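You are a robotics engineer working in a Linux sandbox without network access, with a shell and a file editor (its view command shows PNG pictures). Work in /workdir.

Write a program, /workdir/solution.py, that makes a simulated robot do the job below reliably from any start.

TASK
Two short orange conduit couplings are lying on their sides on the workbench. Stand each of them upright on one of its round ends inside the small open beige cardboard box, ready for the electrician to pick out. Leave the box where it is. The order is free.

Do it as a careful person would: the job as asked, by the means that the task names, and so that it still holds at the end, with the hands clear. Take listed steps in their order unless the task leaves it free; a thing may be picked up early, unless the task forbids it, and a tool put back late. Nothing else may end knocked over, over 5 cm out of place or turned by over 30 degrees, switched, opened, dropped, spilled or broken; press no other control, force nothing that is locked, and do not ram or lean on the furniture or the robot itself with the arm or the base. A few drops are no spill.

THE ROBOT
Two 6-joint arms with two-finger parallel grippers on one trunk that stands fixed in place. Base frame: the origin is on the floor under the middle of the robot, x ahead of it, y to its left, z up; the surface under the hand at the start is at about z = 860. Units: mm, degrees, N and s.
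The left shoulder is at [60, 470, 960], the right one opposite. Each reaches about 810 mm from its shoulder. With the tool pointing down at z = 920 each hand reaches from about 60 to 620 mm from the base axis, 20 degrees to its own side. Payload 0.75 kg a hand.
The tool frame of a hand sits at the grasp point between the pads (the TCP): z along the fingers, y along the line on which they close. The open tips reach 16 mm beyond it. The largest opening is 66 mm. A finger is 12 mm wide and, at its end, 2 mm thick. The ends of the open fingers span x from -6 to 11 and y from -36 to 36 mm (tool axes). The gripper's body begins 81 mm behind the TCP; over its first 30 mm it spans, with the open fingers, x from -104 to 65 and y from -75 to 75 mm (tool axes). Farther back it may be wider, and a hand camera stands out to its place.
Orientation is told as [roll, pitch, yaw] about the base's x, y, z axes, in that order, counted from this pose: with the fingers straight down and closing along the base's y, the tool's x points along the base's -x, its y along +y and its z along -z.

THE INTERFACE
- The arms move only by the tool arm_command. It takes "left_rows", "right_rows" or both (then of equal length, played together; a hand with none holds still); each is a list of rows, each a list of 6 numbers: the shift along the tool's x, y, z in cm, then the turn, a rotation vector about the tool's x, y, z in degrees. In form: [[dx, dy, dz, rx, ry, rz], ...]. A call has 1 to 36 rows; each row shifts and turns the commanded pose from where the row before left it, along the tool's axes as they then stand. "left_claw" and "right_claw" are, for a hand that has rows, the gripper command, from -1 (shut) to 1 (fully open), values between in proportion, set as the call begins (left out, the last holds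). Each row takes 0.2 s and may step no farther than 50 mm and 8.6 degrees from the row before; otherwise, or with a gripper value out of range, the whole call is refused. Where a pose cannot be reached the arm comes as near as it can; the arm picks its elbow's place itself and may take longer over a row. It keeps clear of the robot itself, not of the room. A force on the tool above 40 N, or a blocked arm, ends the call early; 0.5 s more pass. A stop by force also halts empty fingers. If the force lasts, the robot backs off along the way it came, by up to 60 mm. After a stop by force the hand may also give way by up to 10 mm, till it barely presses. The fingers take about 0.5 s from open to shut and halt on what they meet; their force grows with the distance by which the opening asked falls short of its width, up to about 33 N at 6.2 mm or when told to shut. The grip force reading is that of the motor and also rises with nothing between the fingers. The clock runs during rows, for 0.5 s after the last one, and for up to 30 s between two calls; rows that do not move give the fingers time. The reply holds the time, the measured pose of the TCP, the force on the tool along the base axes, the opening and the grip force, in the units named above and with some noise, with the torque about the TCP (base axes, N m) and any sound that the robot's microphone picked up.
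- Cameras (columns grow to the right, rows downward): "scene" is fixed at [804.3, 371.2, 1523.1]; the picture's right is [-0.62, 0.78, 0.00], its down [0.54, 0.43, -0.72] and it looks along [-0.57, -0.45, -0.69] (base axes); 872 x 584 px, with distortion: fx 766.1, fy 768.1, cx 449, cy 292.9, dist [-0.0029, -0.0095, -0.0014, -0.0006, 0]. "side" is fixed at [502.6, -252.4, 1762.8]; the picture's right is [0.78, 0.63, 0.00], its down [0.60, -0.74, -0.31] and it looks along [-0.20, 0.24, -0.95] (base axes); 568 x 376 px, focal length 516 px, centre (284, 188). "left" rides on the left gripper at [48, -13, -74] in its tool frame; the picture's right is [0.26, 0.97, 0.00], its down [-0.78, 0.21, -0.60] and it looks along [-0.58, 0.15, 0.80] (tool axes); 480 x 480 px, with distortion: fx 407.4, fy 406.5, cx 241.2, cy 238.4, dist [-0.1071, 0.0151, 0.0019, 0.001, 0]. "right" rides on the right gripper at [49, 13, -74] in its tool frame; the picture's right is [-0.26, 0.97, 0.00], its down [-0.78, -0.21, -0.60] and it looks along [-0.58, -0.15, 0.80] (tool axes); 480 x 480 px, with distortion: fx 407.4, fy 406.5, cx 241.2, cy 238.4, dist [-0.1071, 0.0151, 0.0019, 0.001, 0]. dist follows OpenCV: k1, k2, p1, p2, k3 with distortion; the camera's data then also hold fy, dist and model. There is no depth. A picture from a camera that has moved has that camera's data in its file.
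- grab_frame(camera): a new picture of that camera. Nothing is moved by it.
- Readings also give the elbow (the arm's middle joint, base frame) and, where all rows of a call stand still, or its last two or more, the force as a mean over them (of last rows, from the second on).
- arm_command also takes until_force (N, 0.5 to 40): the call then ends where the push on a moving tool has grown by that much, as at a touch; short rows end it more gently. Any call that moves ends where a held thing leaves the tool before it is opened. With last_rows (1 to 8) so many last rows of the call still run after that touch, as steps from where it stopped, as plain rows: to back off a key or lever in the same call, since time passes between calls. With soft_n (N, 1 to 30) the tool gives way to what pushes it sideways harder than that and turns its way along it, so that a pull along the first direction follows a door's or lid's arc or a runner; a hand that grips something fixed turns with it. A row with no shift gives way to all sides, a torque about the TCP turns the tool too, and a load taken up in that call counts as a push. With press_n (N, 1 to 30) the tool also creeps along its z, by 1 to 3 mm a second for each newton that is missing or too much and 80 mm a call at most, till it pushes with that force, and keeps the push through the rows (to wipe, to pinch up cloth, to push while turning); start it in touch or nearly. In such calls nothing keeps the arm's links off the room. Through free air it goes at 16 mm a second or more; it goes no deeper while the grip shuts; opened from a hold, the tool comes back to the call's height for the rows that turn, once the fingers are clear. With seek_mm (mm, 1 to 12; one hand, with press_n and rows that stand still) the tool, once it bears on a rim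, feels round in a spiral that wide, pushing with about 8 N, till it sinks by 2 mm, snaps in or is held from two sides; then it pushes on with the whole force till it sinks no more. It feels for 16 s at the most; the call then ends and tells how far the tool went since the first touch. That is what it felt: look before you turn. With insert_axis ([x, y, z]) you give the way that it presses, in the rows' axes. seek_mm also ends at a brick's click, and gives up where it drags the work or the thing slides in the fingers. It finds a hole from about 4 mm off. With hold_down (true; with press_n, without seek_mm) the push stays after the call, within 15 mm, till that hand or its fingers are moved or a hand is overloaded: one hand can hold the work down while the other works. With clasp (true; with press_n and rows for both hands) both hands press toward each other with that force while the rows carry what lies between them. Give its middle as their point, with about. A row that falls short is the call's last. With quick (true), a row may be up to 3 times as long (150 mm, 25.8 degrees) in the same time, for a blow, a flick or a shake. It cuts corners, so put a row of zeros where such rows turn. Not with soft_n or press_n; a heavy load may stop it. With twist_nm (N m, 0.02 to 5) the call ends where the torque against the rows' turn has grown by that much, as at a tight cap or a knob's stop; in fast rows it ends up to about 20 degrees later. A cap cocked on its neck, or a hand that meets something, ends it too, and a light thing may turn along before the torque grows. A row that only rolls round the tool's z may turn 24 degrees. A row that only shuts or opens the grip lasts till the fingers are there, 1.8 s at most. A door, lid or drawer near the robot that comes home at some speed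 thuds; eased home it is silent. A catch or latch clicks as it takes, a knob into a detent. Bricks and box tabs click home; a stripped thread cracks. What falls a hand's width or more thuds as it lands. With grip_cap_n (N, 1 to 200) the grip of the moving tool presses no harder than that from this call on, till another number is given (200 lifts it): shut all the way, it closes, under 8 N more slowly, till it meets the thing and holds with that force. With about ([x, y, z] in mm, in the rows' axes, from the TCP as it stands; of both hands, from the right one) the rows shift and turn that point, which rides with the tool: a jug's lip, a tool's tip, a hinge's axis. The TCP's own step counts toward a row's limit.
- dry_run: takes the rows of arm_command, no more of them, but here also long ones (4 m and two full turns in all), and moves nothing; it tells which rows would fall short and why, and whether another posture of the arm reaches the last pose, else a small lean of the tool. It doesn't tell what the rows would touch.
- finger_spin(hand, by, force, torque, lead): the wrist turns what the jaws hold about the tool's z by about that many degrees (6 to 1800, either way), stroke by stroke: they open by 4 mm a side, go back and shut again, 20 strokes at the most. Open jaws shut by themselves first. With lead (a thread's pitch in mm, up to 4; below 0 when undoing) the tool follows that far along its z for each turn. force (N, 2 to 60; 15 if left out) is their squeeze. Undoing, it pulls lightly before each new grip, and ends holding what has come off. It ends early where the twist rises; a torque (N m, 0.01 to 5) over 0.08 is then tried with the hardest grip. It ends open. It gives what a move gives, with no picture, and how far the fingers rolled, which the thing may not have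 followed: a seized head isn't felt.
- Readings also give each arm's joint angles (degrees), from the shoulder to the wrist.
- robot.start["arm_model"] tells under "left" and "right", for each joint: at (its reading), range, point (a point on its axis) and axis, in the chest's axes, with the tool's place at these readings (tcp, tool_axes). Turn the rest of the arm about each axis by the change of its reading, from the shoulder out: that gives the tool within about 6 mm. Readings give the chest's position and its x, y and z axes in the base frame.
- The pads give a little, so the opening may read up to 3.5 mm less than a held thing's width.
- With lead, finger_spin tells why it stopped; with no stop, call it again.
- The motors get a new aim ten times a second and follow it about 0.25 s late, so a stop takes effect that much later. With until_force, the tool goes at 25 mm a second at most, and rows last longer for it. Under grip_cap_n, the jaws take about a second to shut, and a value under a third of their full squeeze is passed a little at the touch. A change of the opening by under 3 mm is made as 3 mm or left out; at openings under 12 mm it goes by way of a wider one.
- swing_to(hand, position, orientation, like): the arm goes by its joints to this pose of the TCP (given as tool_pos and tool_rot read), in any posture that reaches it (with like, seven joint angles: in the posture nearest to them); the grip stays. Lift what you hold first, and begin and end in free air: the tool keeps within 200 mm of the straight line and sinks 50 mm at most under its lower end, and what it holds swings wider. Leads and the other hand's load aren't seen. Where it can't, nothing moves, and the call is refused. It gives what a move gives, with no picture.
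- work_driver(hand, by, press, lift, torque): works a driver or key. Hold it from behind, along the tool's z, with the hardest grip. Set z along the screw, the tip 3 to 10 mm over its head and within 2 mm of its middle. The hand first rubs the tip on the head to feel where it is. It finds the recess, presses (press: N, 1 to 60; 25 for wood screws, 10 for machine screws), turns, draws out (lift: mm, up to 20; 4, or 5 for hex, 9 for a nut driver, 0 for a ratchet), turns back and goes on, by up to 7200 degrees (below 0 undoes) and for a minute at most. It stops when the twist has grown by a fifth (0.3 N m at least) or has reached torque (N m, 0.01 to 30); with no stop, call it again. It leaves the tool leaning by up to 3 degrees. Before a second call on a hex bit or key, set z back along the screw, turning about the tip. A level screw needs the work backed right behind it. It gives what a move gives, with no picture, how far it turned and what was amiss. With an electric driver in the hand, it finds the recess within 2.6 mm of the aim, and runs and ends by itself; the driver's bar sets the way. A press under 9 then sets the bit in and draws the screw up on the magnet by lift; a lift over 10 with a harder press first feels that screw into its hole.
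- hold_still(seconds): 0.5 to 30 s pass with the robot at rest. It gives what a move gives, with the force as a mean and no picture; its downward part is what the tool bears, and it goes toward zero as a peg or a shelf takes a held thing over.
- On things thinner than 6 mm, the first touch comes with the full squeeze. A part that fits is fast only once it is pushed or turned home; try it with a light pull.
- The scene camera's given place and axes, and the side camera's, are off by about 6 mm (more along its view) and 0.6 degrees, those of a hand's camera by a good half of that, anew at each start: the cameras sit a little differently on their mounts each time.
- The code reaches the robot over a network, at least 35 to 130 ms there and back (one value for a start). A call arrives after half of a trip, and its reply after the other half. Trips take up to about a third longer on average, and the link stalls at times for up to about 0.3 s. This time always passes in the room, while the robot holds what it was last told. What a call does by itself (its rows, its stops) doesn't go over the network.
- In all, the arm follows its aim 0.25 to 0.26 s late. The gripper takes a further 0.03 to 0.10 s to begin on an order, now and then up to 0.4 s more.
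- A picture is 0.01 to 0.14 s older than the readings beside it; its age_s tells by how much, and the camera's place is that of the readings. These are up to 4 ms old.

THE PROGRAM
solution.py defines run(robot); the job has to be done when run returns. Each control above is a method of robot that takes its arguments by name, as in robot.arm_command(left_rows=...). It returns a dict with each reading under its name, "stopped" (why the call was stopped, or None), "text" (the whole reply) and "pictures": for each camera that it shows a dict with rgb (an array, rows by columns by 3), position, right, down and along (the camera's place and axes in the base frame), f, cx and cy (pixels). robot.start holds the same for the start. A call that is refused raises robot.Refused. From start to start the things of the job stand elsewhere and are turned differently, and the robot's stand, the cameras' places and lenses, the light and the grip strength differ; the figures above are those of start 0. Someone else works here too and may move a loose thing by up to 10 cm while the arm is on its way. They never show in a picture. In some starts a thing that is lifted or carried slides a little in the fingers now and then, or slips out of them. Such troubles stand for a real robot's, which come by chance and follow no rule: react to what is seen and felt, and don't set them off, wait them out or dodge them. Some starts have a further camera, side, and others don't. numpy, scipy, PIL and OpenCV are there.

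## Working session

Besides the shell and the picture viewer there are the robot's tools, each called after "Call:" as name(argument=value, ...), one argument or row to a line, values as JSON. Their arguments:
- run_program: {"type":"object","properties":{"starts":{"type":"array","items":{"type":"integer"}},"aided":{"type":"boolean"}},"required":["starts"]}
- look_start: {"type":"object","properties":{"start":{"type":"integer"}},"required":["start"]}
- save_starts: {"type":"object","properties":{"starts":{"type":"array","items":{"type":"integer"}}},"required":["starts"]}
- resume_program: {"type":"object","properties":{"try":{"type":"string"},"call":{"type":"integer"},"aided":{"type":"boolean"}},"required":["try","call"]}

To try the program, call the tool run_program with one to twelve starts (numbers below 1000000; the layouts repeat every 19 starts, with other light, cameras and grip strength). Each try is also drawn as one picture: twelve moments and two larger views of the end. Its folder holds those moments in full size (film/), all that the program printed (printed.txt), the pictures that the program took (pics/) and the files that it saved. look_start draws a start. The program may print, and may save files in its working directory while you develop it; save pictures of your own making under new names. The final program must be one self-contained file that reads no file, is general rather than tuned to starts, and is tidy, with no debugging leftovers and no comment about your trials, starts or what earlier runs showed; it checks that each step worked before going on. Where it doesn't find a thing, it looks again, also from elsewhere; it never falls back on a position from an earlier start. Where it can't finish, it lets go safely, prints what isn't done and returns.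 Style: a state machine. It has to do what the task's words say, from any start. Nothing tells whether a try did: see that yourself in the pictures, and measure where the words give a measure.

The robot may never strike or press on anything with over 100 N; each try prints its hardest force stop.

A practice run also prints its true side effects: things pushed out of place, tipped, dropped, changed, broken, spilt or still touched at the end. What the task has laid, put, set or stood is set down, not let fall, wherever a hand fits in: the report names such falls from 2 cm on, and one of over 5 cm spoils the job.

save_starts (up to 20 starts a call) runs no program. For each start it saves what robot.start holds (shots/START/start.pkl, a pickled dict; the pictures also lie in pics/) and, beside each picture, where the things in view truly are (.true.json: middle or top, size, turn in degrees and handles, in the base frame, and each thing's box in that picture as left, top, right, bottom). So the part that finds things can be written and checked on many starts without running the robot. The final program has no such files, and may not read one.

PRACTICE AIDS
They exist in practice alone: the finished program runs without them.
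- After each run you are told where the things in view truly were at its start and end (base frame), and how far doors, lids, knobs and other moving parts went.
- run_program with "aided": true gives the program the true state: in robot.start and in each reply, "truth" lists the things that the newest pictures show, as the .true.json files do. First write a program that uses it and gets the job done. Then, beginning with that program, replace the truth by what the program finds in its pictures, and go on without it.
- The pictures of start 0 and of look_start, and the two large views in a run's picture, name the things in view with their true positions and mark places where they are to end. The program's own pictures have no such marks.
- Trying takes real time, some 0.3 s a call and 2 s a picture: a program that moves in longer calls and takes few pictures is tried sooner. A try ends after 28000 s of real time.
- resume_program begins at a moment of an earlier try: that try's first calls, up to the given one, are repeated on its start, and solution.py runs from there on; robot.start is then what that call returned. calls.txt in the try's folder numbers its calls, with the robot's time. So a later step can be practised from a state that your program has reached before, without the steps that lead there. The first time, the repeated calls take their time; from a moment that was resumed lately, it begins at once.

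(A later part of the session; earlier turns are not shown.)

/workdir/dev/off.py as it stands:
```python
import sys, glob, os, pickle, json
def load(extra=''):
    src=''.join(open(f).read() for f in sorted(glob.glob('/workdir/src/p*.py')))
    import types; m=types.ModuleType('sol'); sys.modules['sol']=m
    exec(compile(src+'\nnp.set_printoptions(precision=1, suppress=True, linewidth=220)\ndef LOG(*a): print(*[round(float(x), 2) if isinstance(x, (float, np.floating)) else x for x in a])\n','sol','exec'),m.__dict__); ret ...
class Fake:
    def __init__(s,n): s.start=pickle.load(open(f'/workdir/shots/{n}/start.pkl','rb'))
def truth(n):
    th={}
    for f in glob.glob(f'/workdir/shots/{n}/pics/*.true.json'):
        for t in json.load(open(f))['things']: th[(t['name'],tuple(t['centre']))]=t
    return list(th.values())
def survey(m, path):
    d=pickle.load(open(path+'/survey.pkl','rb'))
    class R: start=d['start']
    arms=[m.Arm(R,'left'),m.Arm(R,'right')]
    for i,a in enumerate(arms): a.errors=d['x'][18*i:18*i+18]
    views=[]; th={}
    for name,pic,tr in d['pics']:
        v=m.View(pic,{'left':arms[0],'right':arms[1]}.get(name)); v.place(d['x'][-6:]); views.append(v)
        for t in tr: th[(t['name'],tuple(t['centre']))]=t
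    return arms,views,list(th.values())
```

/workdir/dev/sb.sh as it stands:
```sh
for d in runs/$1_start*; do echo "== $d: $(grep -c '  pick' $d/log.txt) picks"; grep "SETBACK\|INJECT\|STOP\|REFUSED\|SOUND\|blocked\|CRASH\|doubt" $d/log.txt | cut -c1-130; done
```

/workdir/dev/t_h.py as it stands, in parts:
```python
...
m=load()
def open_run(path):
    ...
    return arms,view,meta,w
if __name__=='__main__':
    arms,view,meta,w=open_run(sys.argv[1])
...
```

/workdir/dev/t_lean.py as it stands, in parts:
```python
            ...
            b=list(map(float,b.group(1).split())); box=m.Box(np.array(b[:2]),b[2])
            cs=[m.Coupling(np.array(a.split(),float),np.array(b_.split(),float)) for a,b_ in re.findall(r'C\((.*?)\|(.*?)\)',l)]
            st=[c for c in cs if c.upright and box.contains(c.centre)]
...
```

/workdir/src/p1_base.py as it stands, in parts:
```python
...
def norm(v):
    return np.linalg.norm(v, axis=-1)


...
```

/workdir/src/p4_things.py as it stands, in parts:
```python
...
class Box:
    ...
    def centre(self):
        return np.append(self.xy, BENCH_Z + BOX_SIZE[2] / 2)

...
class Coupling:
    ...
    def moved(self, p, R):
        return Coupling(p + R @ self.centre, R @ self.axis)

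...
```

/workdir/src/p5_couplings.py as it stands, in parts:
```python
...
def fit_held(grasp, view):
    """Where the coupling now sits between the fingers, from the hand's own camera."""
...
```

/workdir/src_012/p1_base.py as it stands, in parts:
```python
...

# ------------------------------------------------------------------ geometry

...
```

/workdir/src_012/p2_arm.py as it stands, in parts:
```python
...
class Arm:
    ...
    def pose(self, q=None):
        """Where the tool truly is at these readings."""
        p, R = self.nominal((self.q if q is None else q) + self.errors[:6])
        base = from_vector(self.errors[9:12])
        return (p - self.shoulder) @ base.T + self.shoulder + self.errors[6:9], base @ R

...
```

```bash
cd /workdir && bash dev/sb.sh 018; for s in 2014 3626 3722 3818; do echo == $s; grep "  pick\|  place\|  observe" runs/018_start$s/log.txt | cut -c1-150; done
```

```text
== runs/018_start2014: 4 picks
[266#138] SETBACK things were moved
== runs/018_start2110: 4 picks
== runs/018_start2206: 5 picks
[233#120] SETBACK things were moved
[428#239]    blocked 36.0 [ 1.8 -0.9  9.9]
[429#240] SETBACK a coupling could not be set down
== runs/018_start2321: 3 picks
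== runs/018_start2417: 4 picks
== runs/018_start3223: 3 picks
== runs/018_start3319: 4 picks
[268#155] SETBACK a coupling slid in the fingers
== runs/018_start3415: 4 picks
== runs/018_start3530: 4 picks
== runs/018_start3626: 3 picks
[228#124] SETBACK a coupling could not be set down
== runs/018_start3722: 4 picks
[252#149] SETBACK a coupling could not be gripped
== runs/018_start3818: 3 picks
== 2014
[80#37]   observe 4 B(501.4 -8.7 73.8) C(419.8 -239.1 873.0|-0.99 0.17 0.00) C(468.7 178.2 873.0|-0.08 1.00 0.00) 2
[101#46]   pick 0.0 left 46 lie[469. 178.] tilt 44 op 46 cl [ 4 13 99 99] c 4.5 q [ 17.  25. 103.  61.  49.  71.]
[130#58]   place left 46 box[-15. -15.] tilt 46 op 32 cl [30 24  1 99] c 3.3 q [ 49.  41.  68. -20.  27.  29.]
[160#78]   observe 3 B(502.3 -8.7 73.3) C(419.9 -238.7 873.0|-0.99 0.17 0.00) C(512.3 -26.6 886.5|0.00 0.00 1.00) 2
[160#78]   pick 0.0 right -36 lie[ 420. -239.] tilt 54 op 46 cl [ 4  9 99 99] c 4.5 q [ 54.  14. 128. -78.  46. 129.]
[185#89]   place right -36 stand[420.   4.] tilt 36 op 46 cl [27 56 20 59] c 2.9 q [  56.   30.   84.  -21.   33. -140.]
[212#107]   observe 2 B(502.8 -9.1 73.9) C(419.3 5.0 882.5|0.00 0.00 1.00) C(512.5 -26.7 886.5|0.00 0.00 1.00) 2
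[212#107]   pick 0.0 left 31 stand[419.   5.] tilt 31 op 46 cl [28 73 28 68] c 2.6 q [52. 30. 82. -3. 38.  8.]
[238#119]   place left 33 box[ 7. 15.] tilt 33 op 44 cl [31 56 -2 10] c 2.3 q [ 52.  42.  60. -21.  53.  46.]
[259#135]   observe 2 B(500.5 -5.5 69.5) C(503.0 -21.9 894.1|0.04 -0.06 1.00) C(486.7 7.0 886.5|0.00 0.00 1.00) 2
[259#135]   pick 0.0 left 36 box[-14.  -8.] tilt 32 op 36 cl [39 39  2 10] c 2.1 q [46. 45. 52.  5. 50. -7.]
[271#141]   observe 2 B(496.0 -3.8 70.3) C(486.4 7.0 886.5|0.00 0.00 1.00) C(504.4 -23.4 886.5|0.00 0.00 1.00) 2
== 3626
[77#37]   observe 4 B(434.1 86.7 129.4) C(565.5 -18.6 873.0|-0.96 0.28 0.00) C(328.0 -81.6 873.0|-0.90 0.43 0.00) 2
[86#43]   pick 0.0 left -46 lie[565. -19.] tilt 44 op 46 cl [ 4 28  8 99] c 3.2 q [ 49.  53.  49. -27.  45.  53.]
[120#55]   place left -37 box[-15. -15.] tilt 37 op 33 cl [30 59  1 87] c 1.2 q [ 54.  36.  74. -32.  66. -89.]
[143#71]   observe 3 B(435.8 85.9 128.8) C(327.8 -81.2 873.0|-0.90 0.43 0.00) C(450.8 81.0 886.5|0.00 0.00 1.00) 2
[143#71]   pick 0.0 left 56 lie[328. -81.] tilt 34 op 46 cl [ 4 39 99 99] c 2.7 q [  70.   39.   72.  -25.   49. -116.]
[159#82]   place left 57 stand[348.  28.] tilt 57 op 46 cl [20 20 57 96] c 1.7 q [ 73.  47.  64. -47.  89. 116.]
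[186#100]   observe 3 B(436.2 85.8 129.3) C(349.2 28.0 882.5|0.00 0.00 1.00) C(451.0 81.1 886.5|0.00 0.00 1.00) 2
[186#100]   pick 0.0 left 0 stand[349.  28.] tilt 0 op 46 cl [30 99 28 58] c 1.3 q [  54.   37.   64.    8.   79. -154.]
[211#113]   place left -1 box[23.  0.] tilt 1 op 36 cl [30 99  2 10] c 0.4 q [43. 36. 65.  8. 80. -6.]
[228#125]   place left -4 box[23.  0.] tilt 4 op 36 cl [30 99  2  8] c 0.4 q [43. 40. 59.  7. 85. -6.]
[244#141]   observe 2 B(436.3 83.7 128.7) C(452.3 79.5 886.5|0.00 0.00 1.00) C(424.5 100.4 886.5|0.00 0.00 1.00) 2
== 3722
[83#38]   observe 4 B(442.0 109.5 68.9) C(706.2 204.5 873.0|-0.79 0.61 0.00) C(335.3 -79.0 873.0|0.10 0.99 0.00) 2
[97#44]   pick 0.0 left -36 lie[335. -79.] tilt 54 op 46 cl [ 4 10 38 99] c 2.5 q [  53.   36.   89.   72.   34. -104.]
[123#57]   place left -35 box[ -8. -15.] tilt 35 op 34 cl [31 63  2 99] c 1.2 q [  48.   21.   98.  -23.   25. -152.]
[148#74]   observe 3 B(442.2 109.9 69.2) C(706.2 204.9 873.0|-0.79 0.61 0.00) C(455.3 95.6 886.5|0.00 0.00 1.00) 2
[148#74]   pick 0.0 left -46 lie[706. 205.] tilt 44 op 46 cl [ 4 28 99 99] c 2.7 q [ 19.  48.  59.  22.  31. -38.]
[172#90]   place left -46 stand[552. 172.] tilt 46 op 46 cl [23 27 46 86] c 1.8 q [17. 45. 63. 45. 71. 78.]
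[198#109]   observe 4 B(442.8 109.4 69.3) C(553.0 171.1 882.5|0.00 0.00 1.00) C(455.3 95.4 886.5|0.00 0.00 1.00) 2
[198#109]   pick 0.0 left 12 stand[553. 171.] tilt 12 op 46 cl [29 99 26 60] c 1.4 q [33. 40. 59. -3. 67. -2.]
[217#121]   place left 10 box[22.  0.] tilt 10 op 36 cl [29 99  2 10] c 0.7 q [ 39.  34.  71.   7.  71. -79.]
[235#137]   observe 2 B(442.5 110.0 69.1) C(450.4 128.6 886.5|0.00 0.00 1.00) C(444.8 89.4 898.0|0.90 0.30 0.31) 2
[235#137]   pick 0.0 left -78 box[-18.  -9.] tilt 6 op 36 cl [32 99 -3 -2] c 8.4 q [  48.   39.   60.   -9.   76. -117.]
[255#153]   observe 2 B(443.3 108.1 69.2) C(455.5 93.2 886.5|0.00 0.00 1.00) C(451.7 128.4 886.5|0.00 0.00 1.00) 2
== 3818
[76#37]   observe 4 B(502.3 33.7 177.0) C(390.6 -39.2 873.0|-0.75 0.66 0.00) C(641.7 90.8 873.0|-0.80 0.60 0.00) 2
[92#42]   pick 0.0 left 46 lie[391. -39.] tilt 44 op 46 cl [ 4 13 54 99] c 3.0 q [  64.   31.   92.  -48.   20. -120.]
[123#58]   place left 47 box[-15.  15.] tilt 47 op 32 cl [29 48  0 83] c 1.9 q [ 38.  39.  72.  43.  36. -65.]
[156#82]   observe 3 B(504.6 32.2 176.9) C(520.3 16.8 886.5|0.00 0.00 1.00) C(641.1 90.5 873.0|-0.79 0.61 0.00) 2
[156#82]   pick 0.0 left -46 lie[641.  90.] tilt 44 op 46 cl [ 4 28 23 57] c 2.9 q [ 33.  46.  64.   6.  26. -11.]
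[178#95]   place left -45 stand[576. 100.] tilt 45 op 46 cl [24 29 15 54] c 1.9 q [ 32.  36.  80.  35.  26. 129.]
[208#118]   observe 3 B(504.8 32.2 177.2) C(520.3 16.9 886.5|0.00 0.00 1.00) C(577.5 99.1 882.5|0.00 0.00 1.00) 2
[208#118]   pick 0.0 left 31 stand[577.  99.] tilt 31 op 46 cl [28 73 11 50] c 1.5 q [ 36.  41.  63.   3.  45. -11.]
[234#136]   place left 34 box[15.  0.] tilt 34 op 34 cl [32 74  1 10] c 0.6 q [ 55.  41.  62. -33.  57.  64.]
[261#157]   observe 2 B(504.6 31.7 177.4) C(489.1 33.5 886.5|0.00 0.00 1.00) C(520.3 16.8 886.5|0.00 0.00 1.00) 2
```

View /workdir/runs/018_start2014/film.png

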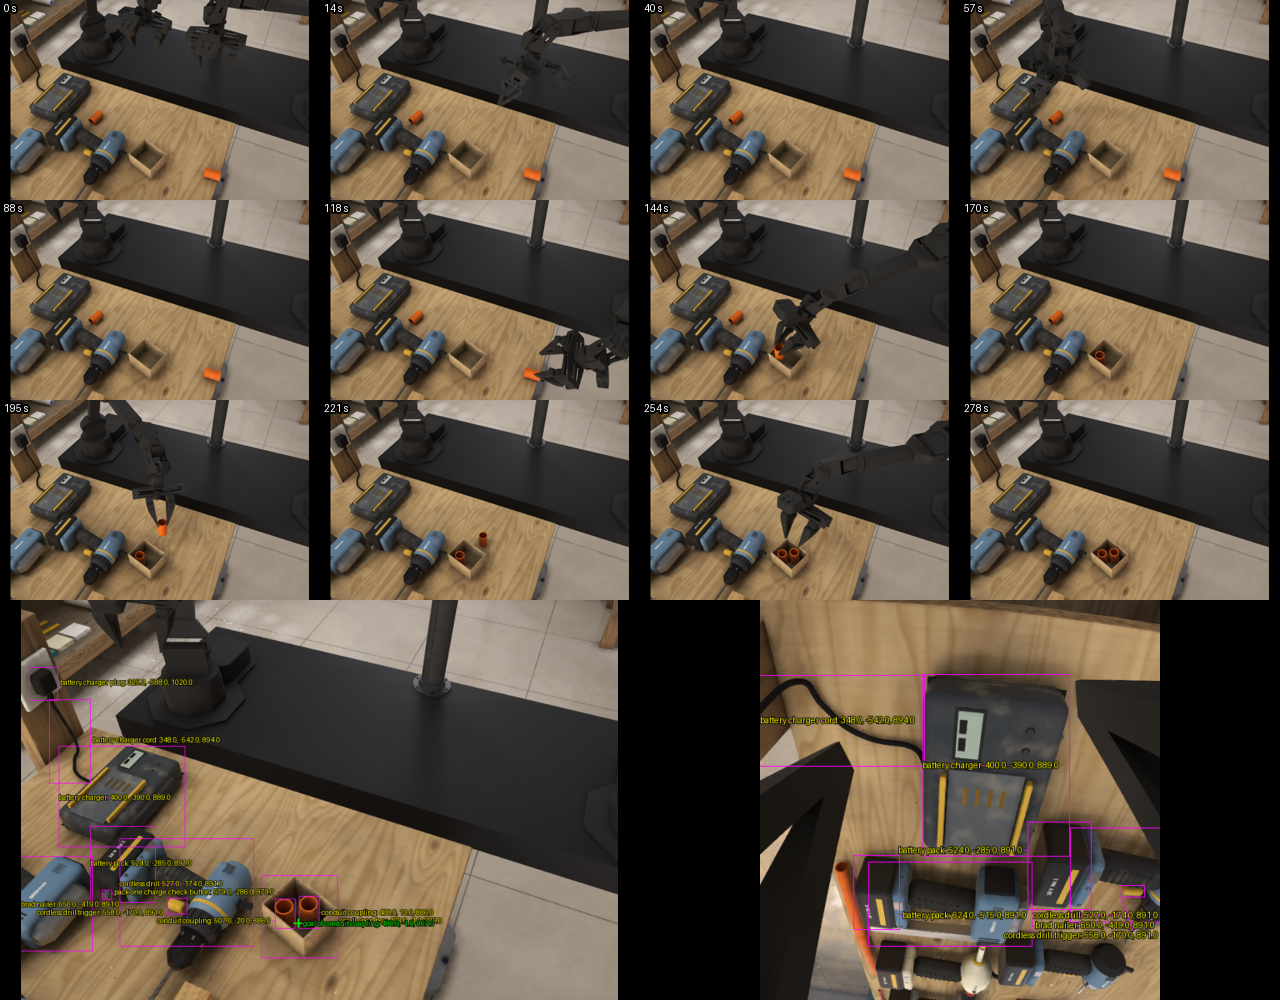

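```bash
cd /workdir && sed -n '/#119\]   place/,$p' runs/018_start2014/log.txt | cut -c1-170; echo; sed -n '/#13[0-9]\] STATE locate/,$p' runs/018_start3722/log.txt | grep -v settle | cut -c1-170
```

```text
[238#119]   place left 33 box[ 7. 15.] tilt 33 op 44 cl [31 56 -2 10] c 2.3 q [ 52.  42.  60. -21.  53.  46.]
[241#120] STATE aim 
[241#121]     grasp [ 0.3  0.3  0.  -0.6  1.5  0.3] 0.63
[241#121]   held 26.0 C(8.3 -0.0 21.8|-0.55 0.00 -0.84) C(8.6 0.0 21.9|-0.57 -0.00 -0.82) C(490.0 1.2 949.0|0.03 -0.01 1.00) 
[241#122]     box (B(502.4 -8.6 72.6) 0.63)
[241#122]     gone? [[0.5799999833106995, 0.0], [0.7099999785423279, 0.05999999865889549]]
[241#122] STATE set_down 
[241#122]    settle [ 0.2 -1.3 -0.8] [ 0.5  1.7 -0.1]
[242#123]    settle [ 0.5 -1.   0.9] [-0.2 -0.1 -0. ]
[244#124]    settle [-0.8 -0.2 -1.3] [-0.  -0.1 -0.3]
[245#125]    settle [-0.4 -1.2  0.8] [-0.1  0.3 -0.1]
[246#126]    settle [-0.7  1.1  0.3] [-0.2  0.2 -0.1]
[248#127]    settle [ 0.   0.8 -1.4] [ 0.1  0.3 -0.1]
[249#128]    low [ 1.6 -0.7  2.6]
[250#129]    low [0.  1.1 1. ]
[250#129]   down 
[254#131] STATE locate 
[259#135]     box (B(500.5 -5.5 69.5) 0.56)
[259#135]     seen [75 87] [14  0]
[259#135]     seen [98 90] [0 0]
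[259#135]     mouth C(504.4 -23.5 886.5|0.00 0.00 1.00) 0.0 [92 98]
[259#135]     gone? [[0.7400000095367432, 0.1599999964237213], [0.8899999856948853, 0.0]]
[259#135]   fit C(504.0 -23.8 886.5|0.00 0.00 1.00) 1.03 C(503.0 -21.9 894.1|0.04 -0.06 1.00) 0.29
[259#135]     mouth C(486.7 7.0 886.5|0.00 0.00 1.00) 0.0 [90 97]
[259#135]     gone? [[0.9700000286102295, 0.0], [0.949999988079071, 0.0]]
[259#135]   observe 2 B(500.5 -5.5 69.5) C(503.0 -21.9 894.1|0.04 -0.06 1.00) C(486.7 7.0 886.5|0.00 0.00 1.00) 2
[259#135] STATE choose 
[259#135]   pick 0.0 left 36 box[-14.  -8.] tilt 32 op 36 cl [39 39  2 10] c 2.1 q [46. 45. 52.  5. 50. -7.]
[259#135] STATE reach 
[266#138]     box (B(496.3 -3.8 69.8) 0.73)
[266#138] SETBACK things were moved
[266#138] STATE locate 
[271#141]     box (B(499.7 -5.3 71.0) 0.49) (B(496.0 -3.8 70.3) 0.82)
[271#141]     seen [94 88] [0 0]
[271#141]     seen [70 84] [0 0]
[271#141]     mouth C(486.4 7.0 886.5|0.00 0.00 1.00) 0.0 [65 98]
[271#141]     gone? [[0.9599999785423279, 0.0], [0.8199999928474426, 0.0]]
[271#141]     mouth C(504.4 -23.4 886.5|0.00 0.00 1.00) 0.0 [76 97]
[271#141]     gone? [[0.699999988079071, 0.019999999552965164], [0.8399999737739563, 0.0]]
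[271#141]   observe 2 B(496.0 -3.8 70.3) C(486.4 7.0 886.5|0.00 0.00 1.00) C(504.4 -23.4 886.5|0.00 0.00 1.00) 2
[271#141] STATE finish 
[278#142] END real 420.71

[232#133] STATE locate 
[235#137]     box (B(442.5 110.0 69.1) 0.84)
[235#137]     seen [54 68] [0 0]
[235#137]     seen [35 27] [2 0]
[235#137]     mouth C(450.4 128.6 886.5|0.00 0.00 1.00) 0.0 [81 98]
[235#137]     gone? [[0.49000000953674316, 0.029999999329447746], [0.5400000214576721, 0.019999999552965164]]
[235#137]     mouth C(450.1 72.6 886.5|0.00 0.00 1.00) 0.0 [17 18]
[235#137]   fit C(447.2 74.6 877.0|0.98 -0.18 0.00) 1.27 C(444.8 89.4 898.0|0.90 0.30 0.31) 0.61
[235#137]   observe 2 B(442.5 110.0 69.1) C(450.4 128.6 886.5|0.00 0.00 1.00) C(444.8 89.4 898.0|0.90 0.30 0.31) 2
[235#137] STATE choose 
[235#137]   pick 0.0 left -78 box[-18.  -9.] tilt 6 op 36 cl [32 99 -3 -2] c 8.4 q [  48.   39.   60.   -9.   76. -117.]
[235#137] STATE reach 
[240#140]     box (B(442.8 109.2 68.9) 0.85)
[240#140]     gone? [[0.8100000023841858, 0.0], [0.5, 0.029999999329447746]]
[240#140]     gone? [[0.33000001311302185, 0.07999999821186066], [0.6899999976158142, 0.07999999821186066]]
[242#141] STATE take 
[248#146]    low [ 1.4 -1.5  7.4]
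[248#147]    low [ 1.5 -1.8  6.9]
[249#148]    low [ 1.1 -1.3  6.9]
[252#149] SETBACK a coupling could not be gripped
[252#149] STATE locate 
[255#153]     box (B(443.3 108.1 69.2) 0.88)
[255#153]     seen [50 78] [1 0]
[255#153]     seen [43 93] [1 0]
[255#153]     mouth C(455.5 93.2 886.5|0.00 0.00 1.00) 0.0 [74 98]
[255#153]     gone? [[0.4300000071525574, 0.0], [0.8799999952316284, 0.0]]
[255#153]     mouth C(451.7 128.4 886.5|0.00 0.00 1.00) 0.0 [81 97]
[255#153]     gone? [[0.46000000834465027, 0.019999999552965164], [0.8799999952316284, 0.0]]
[255#153]   observe 2 B(443.3 108.1 69.2) C(455.5 93.2 886.5|0.00 0.00 1.00) C(451.7 128.4 886.5|0.00 0.00 1.00) 2
[255#153] STATE finish 
[261#154] END real 391.47
```

```bash
cd /workdir && grep -A45 "  place.*box" runs/018_start2206/log.txt | tail -75 | grep -v "seen\|mouth" | cut -c1-150 | sed -n '1,48p'; echo; sed -n '/#113\]   place/,/#14[01]\] STATE locate/p' runs/018_start3626/log.txt | cut -c1-150 | head -48
```

```text
[324#175]    settle [-0.  -1.6  4.3] [-0.1 -0.6  0.1]
[325#176]    settled [ 1.  -2.1  3.4]
[326#177]    settle [ 1.9  0.6 -1.4] [-0.2 -0.1  0.1]
[327#178]    settle [ 1.   0.8 -0.5] [ 0.1 -0.2  0.1]
[328#179]    settle [ 0.2 -0.4  0.5] [-0.  -0.1  0. ]
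[329#180]    low [-0.  -1.5  1.6]
[330#181]    low [ 1.4 -0.5  5.3]
[331#182]    low [ 0.1 -0.4  0. ]
[331#182]   down 
[335#184] STATE locate 
[354#192]     box (B(535.5 55.2 163.5) 0.84)
[354#192]   fit C(602.7 -215.6 873.0|0.72 0.69 0.00) 0.47 C(602.5 -215.6 873.4|0.72 0.69 -0.01) 0.44
[354#192]     gone? [[0.18000000715255737, 0.019999999552965164], [0.0, 0.0], [0.5899999737739563, 0.0], [0.8299999833106995, 0.0]]
[354#192]   observe 4 B(535.5 55.2 163.5) C(602.7 -215.6 873.0|0.72 0.69 0.00) C(548.2 43.6 886.5|0.00 0.00 1.00) 2
[354#192] STATE choose 
[354#192]   pick 0.0 right 56 lie[ 603. -216.] tilt 34 op 46 cl [ 4 39 99 99] c 3.3 q [ 20.  33.  84.  26.  33. 145.]
[354#192] STATE reach 
[360#195]     box (B(535.9 56.8 163.4) 0.8)
[360#195]     gone? [[1.0, 0.0], [1.0, 0.0]]
[360#195]     gone? [[0.0, 0.0], [0.6299999952316284, 0.0]]
[362#196] STATE take 
[362#196]    settle [ 0.4  0.4 -0.4] [-0.1 -0.   0.1]
[363#197]    settle [-1.1  0.3 -0.4] [0.1 0.1 0. ]
[364#198]    settle [-0.8  0.7  1.2] [-0.3  0.  -0.1]
[365#199]    low [-0.9  1.2  0.1]
--
[420#232]   place left 21 box[22. -0.] tilt 21 op 35 cl [31 91  2 18] c 1.1 q [ 45.  43.  55. -13.  65.  34.]
[423#233] STATE aim 
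[423#234]     grasp [ 0.1 -0.7 -0.5  1.2  1.   0.2] 0.55
[423#234]   held 25.7 C(7.7 -0.0 21.4|-0.36 -0.00 -0.93) C(8.0 -0.0 21.0|-0.38 0.00 -0.93) C(512.6 62.8 950.0|0.02 -0.01 1.00) 
[423#235]     box (B(535.2 55.8 164.6) 0.8)
[423#235]     gone? [[0.0, 0.0], [0.6100000143051147, 0.0]]
[423#235] STATE set_down 
[423#235]    settle [-0.6  0.6 -0. ] [ 0.5  1.1 -0.2]
[424#236]    settle [-0.   1.3 -1.9] [ 0.1  0.3 -0.2]
[425#237]    settle [ 0.6  1.  -1.1] [ 0.   0.  -0.2]
[426#238]    settle [ 0.8 -0.7 -0. ] [-0.1 -0.  -0.3]
[428#239]    blocked 36.0 [ 1.8 -0.9  9.9]
[429#240] SETBACK a coupling could not be set down
[429#240] STATE carry 
[429#241]     grasp [ 0.3 -1.2 -1.1  0.7 -2.4  0.3] 0.57
[429#241]   held 25.7 C(8.0 -0.0 21.0|-0.38 0.00 -0.93) C(8.7 -0.0 20.1|-0.34 0.00 -0.94) C(515.1 60.4 948.3|-0.04 0.01 1.00) 
[429#241]   place left 20 box[22. -0.] tilt 20 op 34 cl [30 92  1 17] c 1.0 q [ 45.  44.  52. -12.  68.  33.]
[430#242] STATE aim 
[430#243]     grasp [ 0.2 -1.2 -0.5 -0.1 -1.  -0.4] 0.59
[430#243]   held 25.7 C(8.7 -0.0 20.1|-0.34 0.00 -0.94) C(9.0 -0.0 19.6|-0.32 -0.00 -0.95) C(514.9 61.3 951.5|-0.02 0.01 1.00) 
[430#244]     box (B(535.4 56.0 164.9) 0.79)
[430#244]     gone? [[0.0, 0.0], [0.6100000143051147, 0.0]]

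[211#113]   place left -1 box[23.  0.] tilt 1 op 36 cl [30 99  2 10] c 0.4 q [43. 36. 65.  8. 80. -6.]
[217#114] STATE aim 
[217#115]     grasp [ 0.5 -0.7 -2.   0.  -1.4  0.2] 0.74
[217#115]   held 25.5 C(3.0 -0.0 19.7|0.02 0.00 -1.00) C(4.3 -0.0 18.1|0.04 0.00 -1.00) C(423.0 104.0 951.2|-0.02 0.02 1.00) 
[217#116]     box (B(435.8 85.4 129.4) 0.83)
[217#116]     gone? [[0.0, 0.0], [0.6299999952316284, 0.019999999552965164]]
[217#116] STATE set_down 
[217#116]    settle [0.7 1.2 1.3] [-1.  -1.  -0.2]
[219#117]    settle [ 1.4 -0.9  2. ] [-0.3 -0.2  0.1]
[220#118]    settle [ 0.2 -0.3 -2.2] [-0.1 -0.1  0.1]
[221#119]    settle [ 0.  -0.5  0.8] [-0.2 -0.  -0.1]
[222#120]    settle [ 0.5 -0.3  1.9] [ 0.  -0.  -0.2]
[224#121]    low [ 0.5 -0.2  8.6]
[224#122]    low [ 0.6 -0.4  8.5]
[226#123]    low [ 0.6 -0.6  8.2]
[228#124] SETBACK a coupling could not be set down
[228#124] STATE carry 
[228#125]     grasp [ 1.3 -1.   2.  -0.2 -1.8 -0. ] 0.77
[228#125]   held 25.5 C(4.3 -0.0 18.1|0.04 0.00 -1.00) C(4.7 -0.0 20.5|0.08 -0.00 -1.00) C(422.7 102.8 936.6|-0.02 0.02 1.00) 
[228#125]   place left -4 box[23.  0.] tilt 4 op 36 cl [30 99  2  8] c 0.4 q [43. 40. 59.  7. 85. -6.]
[229#126] STATE aim 
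[229#127]     grasp [ 0.  -1.   0.4 -0.2 -0.2  0. ] 0.8
[229#127]   held 25.5 C(4.7 -0.0 20.5|0.08 -0.00 -1.00) C(4.6 -0.0 20.8|0.08 -0.00 -1.00) C(423.1 103.8 944.5|0.00 -0.01 1.00) 
[229#128]     box (B(436.5 85.4 129.7) 0.83)
[229#128]     gone? [[0.0, 0.0], [0.6100000143051147, 0.019999999552965164]]
[229#128] STATE set_down 
[229#128]    settle [ 1.1  0.4 -5.6] [0.4 0.2 0. ]
[230#129]    settle [ 0.2  0.1 -0.3] [0.3 0.2 0. ]
[232#130]    settle [ 0.1 -0.3 -5.8] [ 0.3  0.3 -0. ]
[233#131]    settle [-0.3 -0.4  0.1] [0.3 0.5 0. ]
[234#132]    settle [-0.2 -0.7 -0.7] [-0.2  0.   0. ]
[235#133]    low [ 0.1 -0.9  6.1]
[236#134]    low [ 0.6 -1.   6.1]
[237#135]    low [ 0.1 -0.4  5.5]
[237#135]   down 
[241#137] STATE locate 
[244#141]     box (B(436.3 83.7 128.7) 0.8)
[244#141]     seen [64 92] [2 0]
[244#141]     seen [66 45] [0 0]
[244#141]     mouth C(452.3 79.5 886.5|0.00 0.00 1.00) 0.0 [85 96]
[244#141]     gone? [[0.6399999856948853, 0.0], [0.9200000166893005, 0.0]]
[244#141]     mouth C(424.5 100.4 886.5|0.00 0.00 1.00) 0.0 [84 97]
[244#141]     gone? [[0.75, 0.0], [0.6299999952316284, 0.0]]
[244#141]   observe 2 B(436.3 83.7 128.7) C(452.3 79.5 886.5|0.00 0.00 1.00) C(424.5 100.4 886.5|0.00 0.00 1.00) 2
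[244#141] STATE finish 
[250#142] END real 389.76
```

```bash
cd /workdir && for d in runs/012_* runs/018_*; do echo -n "${d#runs/} "; awk '/  place/{k=($0 ~ /box\[/)?"B":"b"; t=$0; sub(/.*tilt /,"",t); sub(/ .*/,"",t)} /   low/{l=$0; sub(/\]$/,"",l); n=split(l,a," "); z=a[n]} /  down/{printf "%s%s:%s ",k,t,z} /could not be set/{printf "[%s%s:%s] ",k,t,z} END{print ""}' $d/log.txt; done; sed -n '/#100\]   pick/,/#113\]   place/p' runs/018_start3626/log.txt | cut -c1-170; awk '$1>=104 && $1<=137' runs/018_start3626/forces.txt; grep calib runs/018_start3626/log.txt
```

```text
012_start190 B46:0.3 b41:1.3 B31:0.3 
012_start229 b46:-0. B12:-0. b41:0.5 B20:0.9 
012_start268 b20:-0.5 B46:0.1 b56:1.7 B26:-0.1 
012_start307 B46:3.9 b46:0.2 B31:0.1 
012_start346 b51:0.9 B20:0.8 b51:0. B0:0.1 
012_start385 b0:0.6 B36:1. b46:1.3 B12:0.4 
012_start424 B46:0.1 b20:0.9 b46:0.9 B16:0.9 
012_start463 B36:1.5 b56:1. B0:0.6 
012_start502 b0:0.4 b39:1.4 B1:0.2 b10:3. b41:-0.3 B1:0.5 
012_start541 B46:1.1 b46:4.1 B0:0.4 
012_start580 B46:0.8 b56:0.9 B31:-0. 
012_start619 b46:2. B41:0. b51:1. B31:1.5 
018_start2014 B46:0.2 b36:1.7 B33:1. 
018_start2110 b45:4.2 B28:0.5 b46:3.6 B10:0.6 
018_start2206 b20:0.2 b47:-0.3 B33:0. b57:1. [B21:-0.6] B20:0.9 
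018_start2321 B46:0.8 b41:2.5 B34:1.7 
018_start2417 b53:-0.2 B18:1.4 b55:0.8 B13:0.3 
018_start3223 b50:2.2 B8:2.4 B37:3.4 
018_start3319 b52:1.4 B1:2.9 b45:3.2 B1:5.4 
018_start3415 b42:4.2 B12:0.3 b52:2.5 B20:1.1 
018_start3530 b47:0.9 B2:1.9 b46:2.1 B13:1. 
018_start3626 B37:-0.2 b57:1.5 [B1:8.2] B4:5.5 
018_start3722 B35:2.8 b46:4. B10:2.1 
018_start3818 B47:0.9 b45:4.3 B34:0.1 
[186#100]   pick 0.0 left 0 stand[349.  28.] tilt 0 op 46 cl [30 99 28 58] c 1.3 q [  54.   37.   64.    8.   79. -154.]
[186#100] STATE reach 
[199#104]     box (B(436.8 85.2 129.7) 0.71)
[199#104]     gone? [[0.8799999952316284, 0.0], [1.0, 0.0]]
[199#104]     gone? [[0.0, 0.0], [0.6200000047683716, 0.019999999552965164]]
[201#105] STATE take 
[201#105]    settle [-0.6  1.5 -8.9] [0.9 0.7 0. ]
[202#106]    settle [ 0.7 -0.4 -0.9] [0.8 0.5 0.1]
[203#107]    settle [ 1.2  0.4 -2. ] [0.4 0.1 0.2]
[204#108]    settle [ 1.   0.3 -0.2] [0.3 0.1 0.2]
[205#109]    settle [ 0.9 -0.4  0.7] [ 0.  -0.2 -0.2]
[206#110]    low [0.2 0.  0.1]
[209#111]   gripped 25.5 C(2.8 0.1 23.6|0.00 0.00 -1.00)
[211#112] STATE carry 
[211#113]     grasp [-1.4 -0.5 -3.7  0.5 -1.  -0. ] 0.73
[211#113]   held 25.5 C(2.8 0.0 23.6|0.00 0.00 -1.00) C(3.0 -0.0 19.7|0.02 0.00 -1.00) C(349.2 28.6 947.5|0.02 -0.01 1.00) 
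[211#113]   place left -1 box[23.  0.] tilt 1 op 36 cl [30 99  2 10] c 0.4 q [43. 36. 65.  8. 80. -6.]
105 left 54.0 35.8 55.2 7.7 89.9 -154.3 3.6 -5.0 -3.2 0
106 left 54.1 36.2 52.8 7.6 91.6 -154.3 -15.1 21.0 -7.0 0
107 left 54.0 35.9 58.9 7.5 85.3 -154.2 17.1 -22.2 1.3 0
108 left 54.1 35.8 58.8 7.5 85.4 -154.1 0.2 1.0 -8.4 0
109 left 54.1 36.5 63.0 7.5 80.1 -154.5 2.4 -3.0 5.9 0
110 left 54.1 36.6 64.3 7.6 78.7 -154.4 2.5 -3.9 5.4 0
111 left 54.1 36.6 64.6 7.8 78.4 -154.2 -6.0 7.2 3.1 0
112 left 54.0 35.1 55.1 7.7 89.6 -154.3 -5.6 8.4 -7.3 0
114 left 42.4 34.9 55.3 7.4 90.7 -6.1 -7.6 5.9 -0.1 0
117 left 42.5 36.4 52.4 7.4 93.1 -5.7 -19.1 18.5 -6.2 0
118 left 42.6 36.2 53.6 7.4 92.3 -5.6 22.7 -20.9 4.4 0
119 left 42.6 36.6 57.8 7.5 87.8 -5.9 3.4 -3.4 5.5 0
120 left 42.6 37.6 61.3 7.4 83.4 -6.0 5.7 -4.9 8.9 0
121 left 42.6 37.0 62.5 7.4 82.1 -5.8 6.2 -5.0 17.7 0
122 left 42.6 36.9 62.6 7.4 82.0 -5.7 -1.0 2.1 18.4 0
123 left 42.6 36.9 62.7 7.4 81.8 -5.8 -6.0 5.8 18.4 0
124 left 42.6 36.8 54.4 7.4 91.2 -5.8 -7.3 7.0 -8.2 0
126 left 42.6 39.2 48.7 7.1 96.9 -5.8 -14.8 14.4 -2.8 0
129 left 42.7 39.1 47.8 7.2 97.8 -5.7 -1.9 1.8 -7.4 0
130 left 42.7 39.3 53.8 7.3 91.6 -5.7 13.6 -12.4 4.1 0
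131 left 42.7 39.3 52.8 7.3 92.8 -5.7 -3.9 2.4 -7.7 0
132 left 42.7 39.5 58.1 7.4 86.7 -5.6 7.6 -6.7 12.1 0
133 left 42.8 39.3 58.4 7.3 86.2 -5.7 11.4 -10.5 19.6 0
134 left 42.8 39.2 58.6 7.2 85.9 -5.7 11.5 -9.9 20.7 0
135 left 42.7 38.9 59.3 7.2 85.3 -5.8 9.8 -10.4 22.9 0
136 left 42.8 40.3 59.4 7.2 85.2 -5.7 3.6 -3.0 7.2 0
137 left 42.7 39.9 47.7 7.3 98.1 -5.8 -18.9 16.1 -5.0 0
[0#0] STATE calibrate 
[65#30] calib 1241 0.91 0.6 [256 143 232 170 157   0 207 123 181 255 134 221 181] [ 2.3  0.2  0.  -7.3 -0.2  0.2 -0.2 -3.2  1.   0.3 -0.1 -0.3  6.3  2.  -3.6  0.2  0.1 -0. ] [ 0.4  0.2  0.6 -2.  -0.3  3.2 -0.   3.   0.3 -0.1 -0.6  0.  -7.8  0.2  4.2  0.3  0.1  0. ] [ 3.   2.7  2.8  0.2 -0.3  0.2]
```

```bash
cd /workdir && python3 dev/t_h.py runs/018_start3626 113 115 125 127 116 128
```

```text
(no output)
```

View /workdir/pics/m.png

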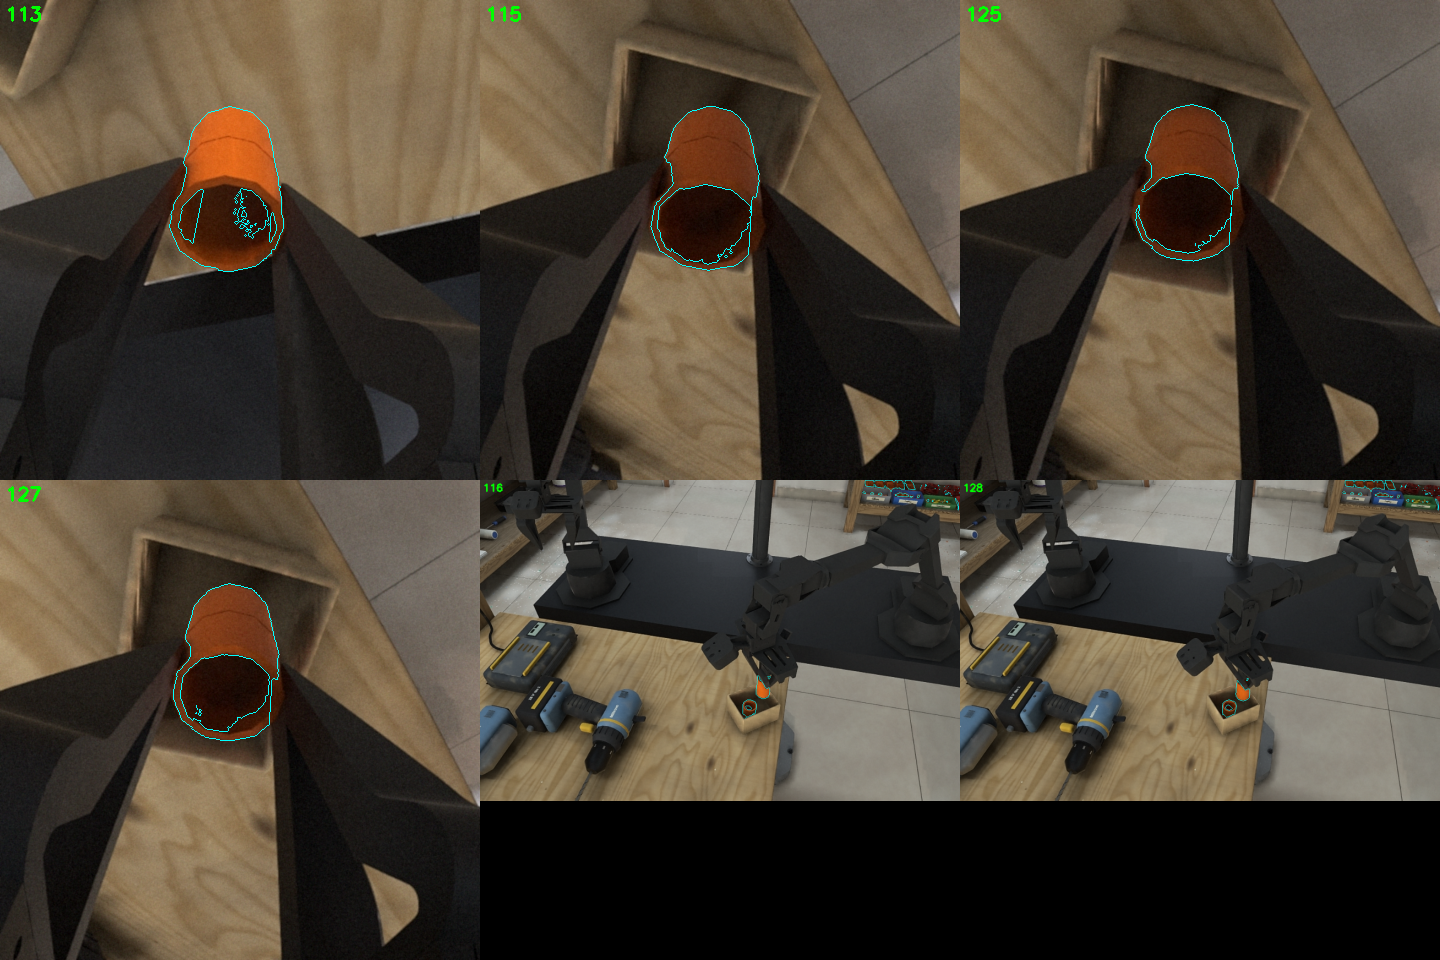

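```bash
cd /workdir && cat dev/t_held.py; for r in 013 015 018; do for d in runs/${r}_*; do echo -n "${d#runs/} "; grep -A3 "gripped" $d/log.txt | grep "    grasp" | sed 's/.*grasp//' | tr '\n' ' '; echo; done; done
```

```text
import sys,time; sys.path.insert(0,'/workdir/dev')
from t_h import *
m.LOG=lambda *a:None
def CC(c): return m.Coupling(c[0],c[1]/np.linalg.norm(c[1]))
def cases(sel=lambda o:True):
    last=None
    for o in pickle.load(open('/workdir/dev/held.pkl','rb')):
        if not sel(o): continue
        if last!=o['path']: arms,view,meta,w=open_run(o['path']); last=o['path']
        yield o,view(o['n']),CC(o['first']),[CC(c) for c in o['others']]
def diff(a,b): return (a.centre-b.centre)[[0,2]], np.degrees(np.cross(b.axis,a.axis)[1])
def tag(o): return '%s#%d %s%s'%(o['path'].split('/')[-1].replace('_start','s'),o['n'],o['state'],' BOX' if o['boxed'] else '')
013_start639  [-0.7  0.1 -0.6  0.4 -0.2  0.6] 0.67  [-0.4  0.4 -0.4  1.  -3.2 -0.3] 0.66  [-4.8 -0.3 -1.4  0.3 -0.4  0.3] 0.81  [-0.7  0.5 -1.4  1.4 -2.3 -0.1] 0.65 
013_start678  [-0.2  0.1 -1.4  0.1  0.3  0.2] 0.68  [ 0.1  0.1 -2.3 -0.1 -1.9  0. ] 0.8 
013_start717  [-0.6  0.4 -0.4 -0.3  2.4  0.4] 0.77  [ 0.3  0.2 -1.   0.1 -0.3 -0.1] 0.79  [-2.4  0.5 -0.4  0.1  1.7 -0.1] 0.67 
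013_start756  [ 1.4  0.2 -1.  -0.3  1.1  0.6] 0.76  [ 0.6 -0.1 -2.5 -0.2 -1.8  0.1] 0.78  [-2.1 -0.2 -2.5  0.4 -0.5  0.3] 0.78  [ 0.1  0.   0.2 -0.3  1.2  0.1] 0.77 
013_start795  [-3.4 -0.1 -0.5  0.1  4.1  0. ] 0.75  [-1.7 -0.3 -3.2  0.8 -3.1  0.8] 0.71  [ 2.5 -0.1 -1.   0.2  2.4  0.3] 0.75  [-3.8  0.6 -2.   1.8 -1.6 -0.1] 0.64 
015_start834  [-0.3 -0.1 -1.6 -0.1  0.9 -0.1] 0.82  [-2.9  0.2 -0.2  0.2  0.2  0.3] 0.63  [-0.8  0.   0.  -0.1  2.4  0.1] 0.75  [-0.5 -0.2 -3.1  0.  -1.3  0.1] 0.78 
015_start873  [ 0.6 -0.  -1.8 -0.4  1.3  0.7] 0.79  [ 2.6 -0.1 -0.6  0.2  0.4 -0.2] 0.78  [-0.6 -0.6 -2.2  0.2  0.9  0.2] 0.66  [-1.1  0.2 -2.   1.1 -3.6 -0.3] 0.71 
018_start2014  [ 1.6  0.1 -1.4  0.1  0.4  0. ] 0.75  [-1.9  0.4 -0.3  0.2 -0.7  0.2] 0.66  [-2.2 -0.1  0.7  0.1  2.6 -0.3] 0.72 
018_start2110  [-0.   0.3 -3.7 -0.   1.3 -0. ] 0.76  [-2.4 -0.3  0.3  0.4  2.5  0.3] 0.72  [-1.9 -0.4 -1.7 -0.3 -0.2 -0.4] 0.6  [ 0.8  0.3 -0.4  1.2 -2.1 -0.2] 0.68 
018_start2206  [-2.7 -0.2 -1.5 -0.1  0.   0. ] 0.85  [ 0.7 -0.2 -0.8  0.5  0.2 -0.4] 0.79  [ 0.4 -0.5  0.4 -0.2  1.3  0.2] 0.76  [-0.6  0.1  0.7 -0.   0.9 -0. ] 0.78  [-0.8 -0.3 -0.1 -0.1  1.3  0.3] 0.78 
018_start2321  [ 1.5 -0.2 -1.5  0.1  0.4  0.1] 0.78  [-2.2  0.2 -0.9  0.4 -0.8  0.4] 0.69  [-0.7 -0.1  0.4 -0.2  2.8  0.3] 0.83 
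018_start2417  [-1.9 -1.   1.1 -0.1 -2.3 -0.4] 0.58  [-0.6 -0.  -1.5  0.6 -1.8 -0.1] 0.7  [-0.5  0.  -1.3  0.1  4.3 -0.3] 0.69  [-0.1 -0.3  0.2 -0.2  0.6  0.2] 0.71 
018_start3223  [-1.3 -0.2 -0.7  0.4  0.6  0.5] 0.64  [-0.1 -0.1 -0.5  1.  -3.3 -0.1] 0.67  [-2.   0.   1.2  0.  -1.2 -0.1] 0.82 
018_start3319  [-1.   0.2 -0.6  0.1 -0.4  0.1] 0.68  [ 0.1 -0.1 -0.3 -0.1  1.2  0.3] 0.7  [-2.4 -0.5 -4.4  0.1  1.1  0.1] 0.7  [-2.  -0.2 -0.3 -0.3  4.8  0.1] 0.6 
018_start3415  [-0.9  0.4 -4.4  0.3 -0.5  0.3] 0.75  [-0.4  0.4 -1.   1.1 -0.4  0.1] 0.61  [ 1.2  0.5  0.4  0.8  0.7 -0.6] 0.79  [-2.5  0.2 -1.   0.   0.  -0.1] 0.75 
018_start3530  [-0.1  0.  -0.8 -0.3  1.4  0.5] 0.75  [-0.3 -0.4 -2.9  0.2 -1.8 -0. ] 0.75  [-2.3 -0.4 -2.6 -0.1  0.  -0.1] 0.75  [-0.1 -0.3 -0.3  0.1  1.  -0.1] 0.71 
018_start3626  [ 1.3  0.2  1.9 -0.1  9.3 -0. ] 0.67  [-0.7 -0.6  0.1 -0.   1.2 -0.1] 0.75  [-1.4 -0.5 -3.7  0.5 -1.  -0. ] 0.73 
018_start3722  [-2.2  0.  -0.3  0.1  0.6  0.1] 0.83  [-0.8 -0.2 -2.5  0.1  0.1  0.1] 0.71  [-4.3  0.5 -2.4  0.5 -2.6 -0.1] 0.63 
018_start3818  [ 1.3  0.3 -1.4  0.3  0.9  0. ] 0.76  [-0.4 -0.4 -2.7  0.5  1.3  0.5] 0.66  [-0.2  0.2 -0.3 -0.3  2.8  0.3] 0.78 
```

```bash
cd /workdir && cat > dev/t_place.py <<'EOF'
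# placement error of the held-coupling fit: observed place after release minus the predicted one
import sys,re,time,glob,pickle; sys.path.insert(0,'/workdir/dev')
from t_h import *
m.LOG=lambda *a:None
def CS(l): return [m.Coupling(np.array(a.split(),float),np.array(b.split(),float)/np.linalg.norm(np.array(b.split(),float))) for a,b in re.findall(r'C\((.*?)\|(.*?)\)',l)]
def cases(paths):
    for path in paths:
        arms,view,meta,w=open_run(path)
        Q={int(l.split()[0]):(l.split()[1],np.array(l.split()[2:8],float)) for l in open(path+'/forces.txt')}
        cur=None
        for l in open(path+'/log.txt'):
            k=re.search(r'#(\d+)',l)
            if not k: continue
            n=int(k.group(1))
            if '  gripped' in l: cur=dict(ns=[],first=None,path=path)
            elif cur is None: continue
            elif '  held' in l:
                cur['ns'].append(n); cur['first']=cur['first'] or CS(l)[0]
            elif '   low' in l: cur['low']=float(l.split('[')[-1].rstrip(']\n').split()[-1])
            elif '  down' in l: cur['pose']=arms[Q[n][0]].pose(Q[n][1])
            elif '  observe' in l and 'pose' in cur and l.split()[-1]=='2':
                c=cur['first'].moved(*cur['pose']); o=min(CS(l),key=lambda o:np.linalg.norm(o.centre-c.centre))
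                if np.linalg.norm(o.centre-c.centre)<15 and o.axis[2]==1 and o.centre[2]<888:
                    cur['seen']=o; cur['views']=[view(n) for n in cur['ns']]; yield cur
                cur=None
def chain(c,fit):
    g=c['first']
    for v in c['views']: g=fit(g,v)
    return g
def report(name,C,G):
    E=np.array([c['seen'].centre-g.moved(*c['pose']).centre for c,g in zip(C,G)])
    ex=np.array([c['pose'][1][:,1] for c in C]); ey=(E*ex).sum(1); eh=np.cross(ex,[0,0,1.]); exx=(E*eh).sum(1)
    lat=np.linalg.norm(E[:,:2],axis=1); touched=np.array([c['low']>1.0 for c in C])
    print('%-14s lateral rms %.2f max %.1f | in-plane mean %.2f sd %.2f | across sd %.2f | z touched mean %.2f sd %.2f (%d) free mean %.2f sd %.2f'%(name,np.sqrt((lat**2).mean()),lat.max(),exx.mean(),exx.std(),ey.std(),E[touched,2].mean(),E[touched,2].std(),touched.sum(),E[~touched,2].mean(),E[~touched,2].std()),flush=True)
    return E
if __name__=='__main__':
    C=list(cases(sorted(glob.glob('runs/012_*')+glob.glob('runs/018_*')+glob.glob('runs/013_*'))))
    print(len(C))
    report('geometry',C,[c['first'] for c in C])
    def shrunk(k):
        def fit(g,v):
            f=m.fit_held(g,v); s=(g.centre-v.arm.mount[0])*[1,0,1]; s/=np.linalg.norm(s)
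            return m.Coupling(f.centre-(1-k)*s*((f.centre-g.centre)@s),f.axis)
        return fit
    for e in (0.55,0.0):
        m.EDGE_PIXELS=e
        for k in (1,0.3,0):
            E=report('e%.2f k%.1f'%(e,k),C,[chain(c,shrunk(k)) for c in C])
EOF
time python3 dev/t_place.py
```

```text
98
geometry       lateral rms 2.19 max 9.2 | in-plane mean 0.96 sd 1.80 | across sd 0.77 | z touched mean -1.29 sd 2.55 (46) free mean 0.13 sd 1.56
e0.55 k1.0     lateral rms 1.76 max 6.3 | in-plane mean 0.47 sd 1.51 | across sd 0.77 | z touched mean -2.28 sd 1.25 (46) free mean -0.53 sd 1.54
e0.55 k0.3     lateral rms 1.61 max 5.8 | in-plane mean 0.38 sd 1.36 | across sd 0.77 | z touched mean -1.53 sd 1.58 (46) free mean -0.15 sd 1.13
e0.55 k0.0     lateral rms 1.65 max 5.7 | in-plane mean 0.28 sd 1.43 | across sd 0.77 | z touched mean -0.90 sd 2.04 (46) free mean 0.13 sd 1.22
e0.00 k1.0     lateral rms 1.75 max 6.5 | in-plane mean 0.23 sd 1.55 | across sd 0.77 | z touched mean -1.81 sd 1.11 (46) free mean -0.35 sd 1.62
e0.00 k0.3     lateral rms 1.61 max 5.8 | in-plane mean 0.26 sd 1.38 | across sd 0.77 | z touched mean -1.37 sd 1.47 (46) free mean -0.12 sd 1.10
e0.00 k0.0     lateral rms 1.66 max 5.7 | in-plane mean 0.28 sd 1.44 | across sd 0.77 | z touched mean -0.92 sd 2.03 (46) free mean 0.10 sd 1.24
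real	3m28.504s
user	3m24.674s
sys	0m1.261s
```

```bash
cd /workdir && cat > dev/t_place2.py <<'EOF'
from t_place import *
C=list(cases(sorted(glob.glob('runs/012_*')+glob.glob('runs/018_*')+glob.glob('runs/013_*'))))
m.EDGE_PIXELS=0
def fit(g,v,k=0.6):
    f=m.fit_held(g,v); s=(g.centre-v.arm.mount[0])*[1,0,1]; s/=np.linalg.norm(s)
    return m.Coupling(f.centre-(1-k)*s*((f.centre-g.centre)@s),f.axis)
G=[chain(c,fit) for c in C]
E=report('x',C,G)
np.set_printoptions(precision=1,suppress=True)
rows=[]
for c,g,e in zip(C,G,E):
    eh=np.cross(c['pose'][1][:,1],[0,0,1.]); ax=g.moved(*c['pose']).axis; ax=ax*np.sign(ax[2])
    lean=np.degrees(np.arctan2(g.axis[0],-g.axis[2])) if g.axis[2]<0 else np.degrees(np.arctan2(-g.axis[0],g.axis[2]))
    rows.append((e@eh,e@c['pose'][1][:,1],e[2],lean,np.degrees(ax@eh),c['low'],c['seen'].centre[2]>885,c['path'][5:],c['ns']))
for r in sorted(rows,key=lambda r:-abs(r[0]))[:14]: print('inplane %.1f across %.1f z %.1f lean %.0f tiltres %.1f low %.1f box %s %s %s'%r)
A=np.array([r[:7] for r in rows],float)
for lo,hi in ((-70,-40),(-40,-15),(-15,15),(15,40),(40,70)):
    k=(A[:,3]>=lo)&(A[:,3]<hi); print(lo,hi,k.sum(),A[k,:3].mean(0),A[k,:3].std(0))
EOF
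cd /workdir && PYTHONPATH=dev python3 dev/t_place2.py
```

```text
Traceback (most recent call last):
  File "/workdir/dev/t_place2.py", line 1, in <module>
    from t_place import *
  File "/workdir/dev/t_place.py", line 3, in <module>
    from t_h import *
  File "/workdir/dev/t_h.py", line 1, in <module>
    import sys, pickle, glob, numpy as np, cv2
ModuleNotFoundError: No module named 'cv2'
```

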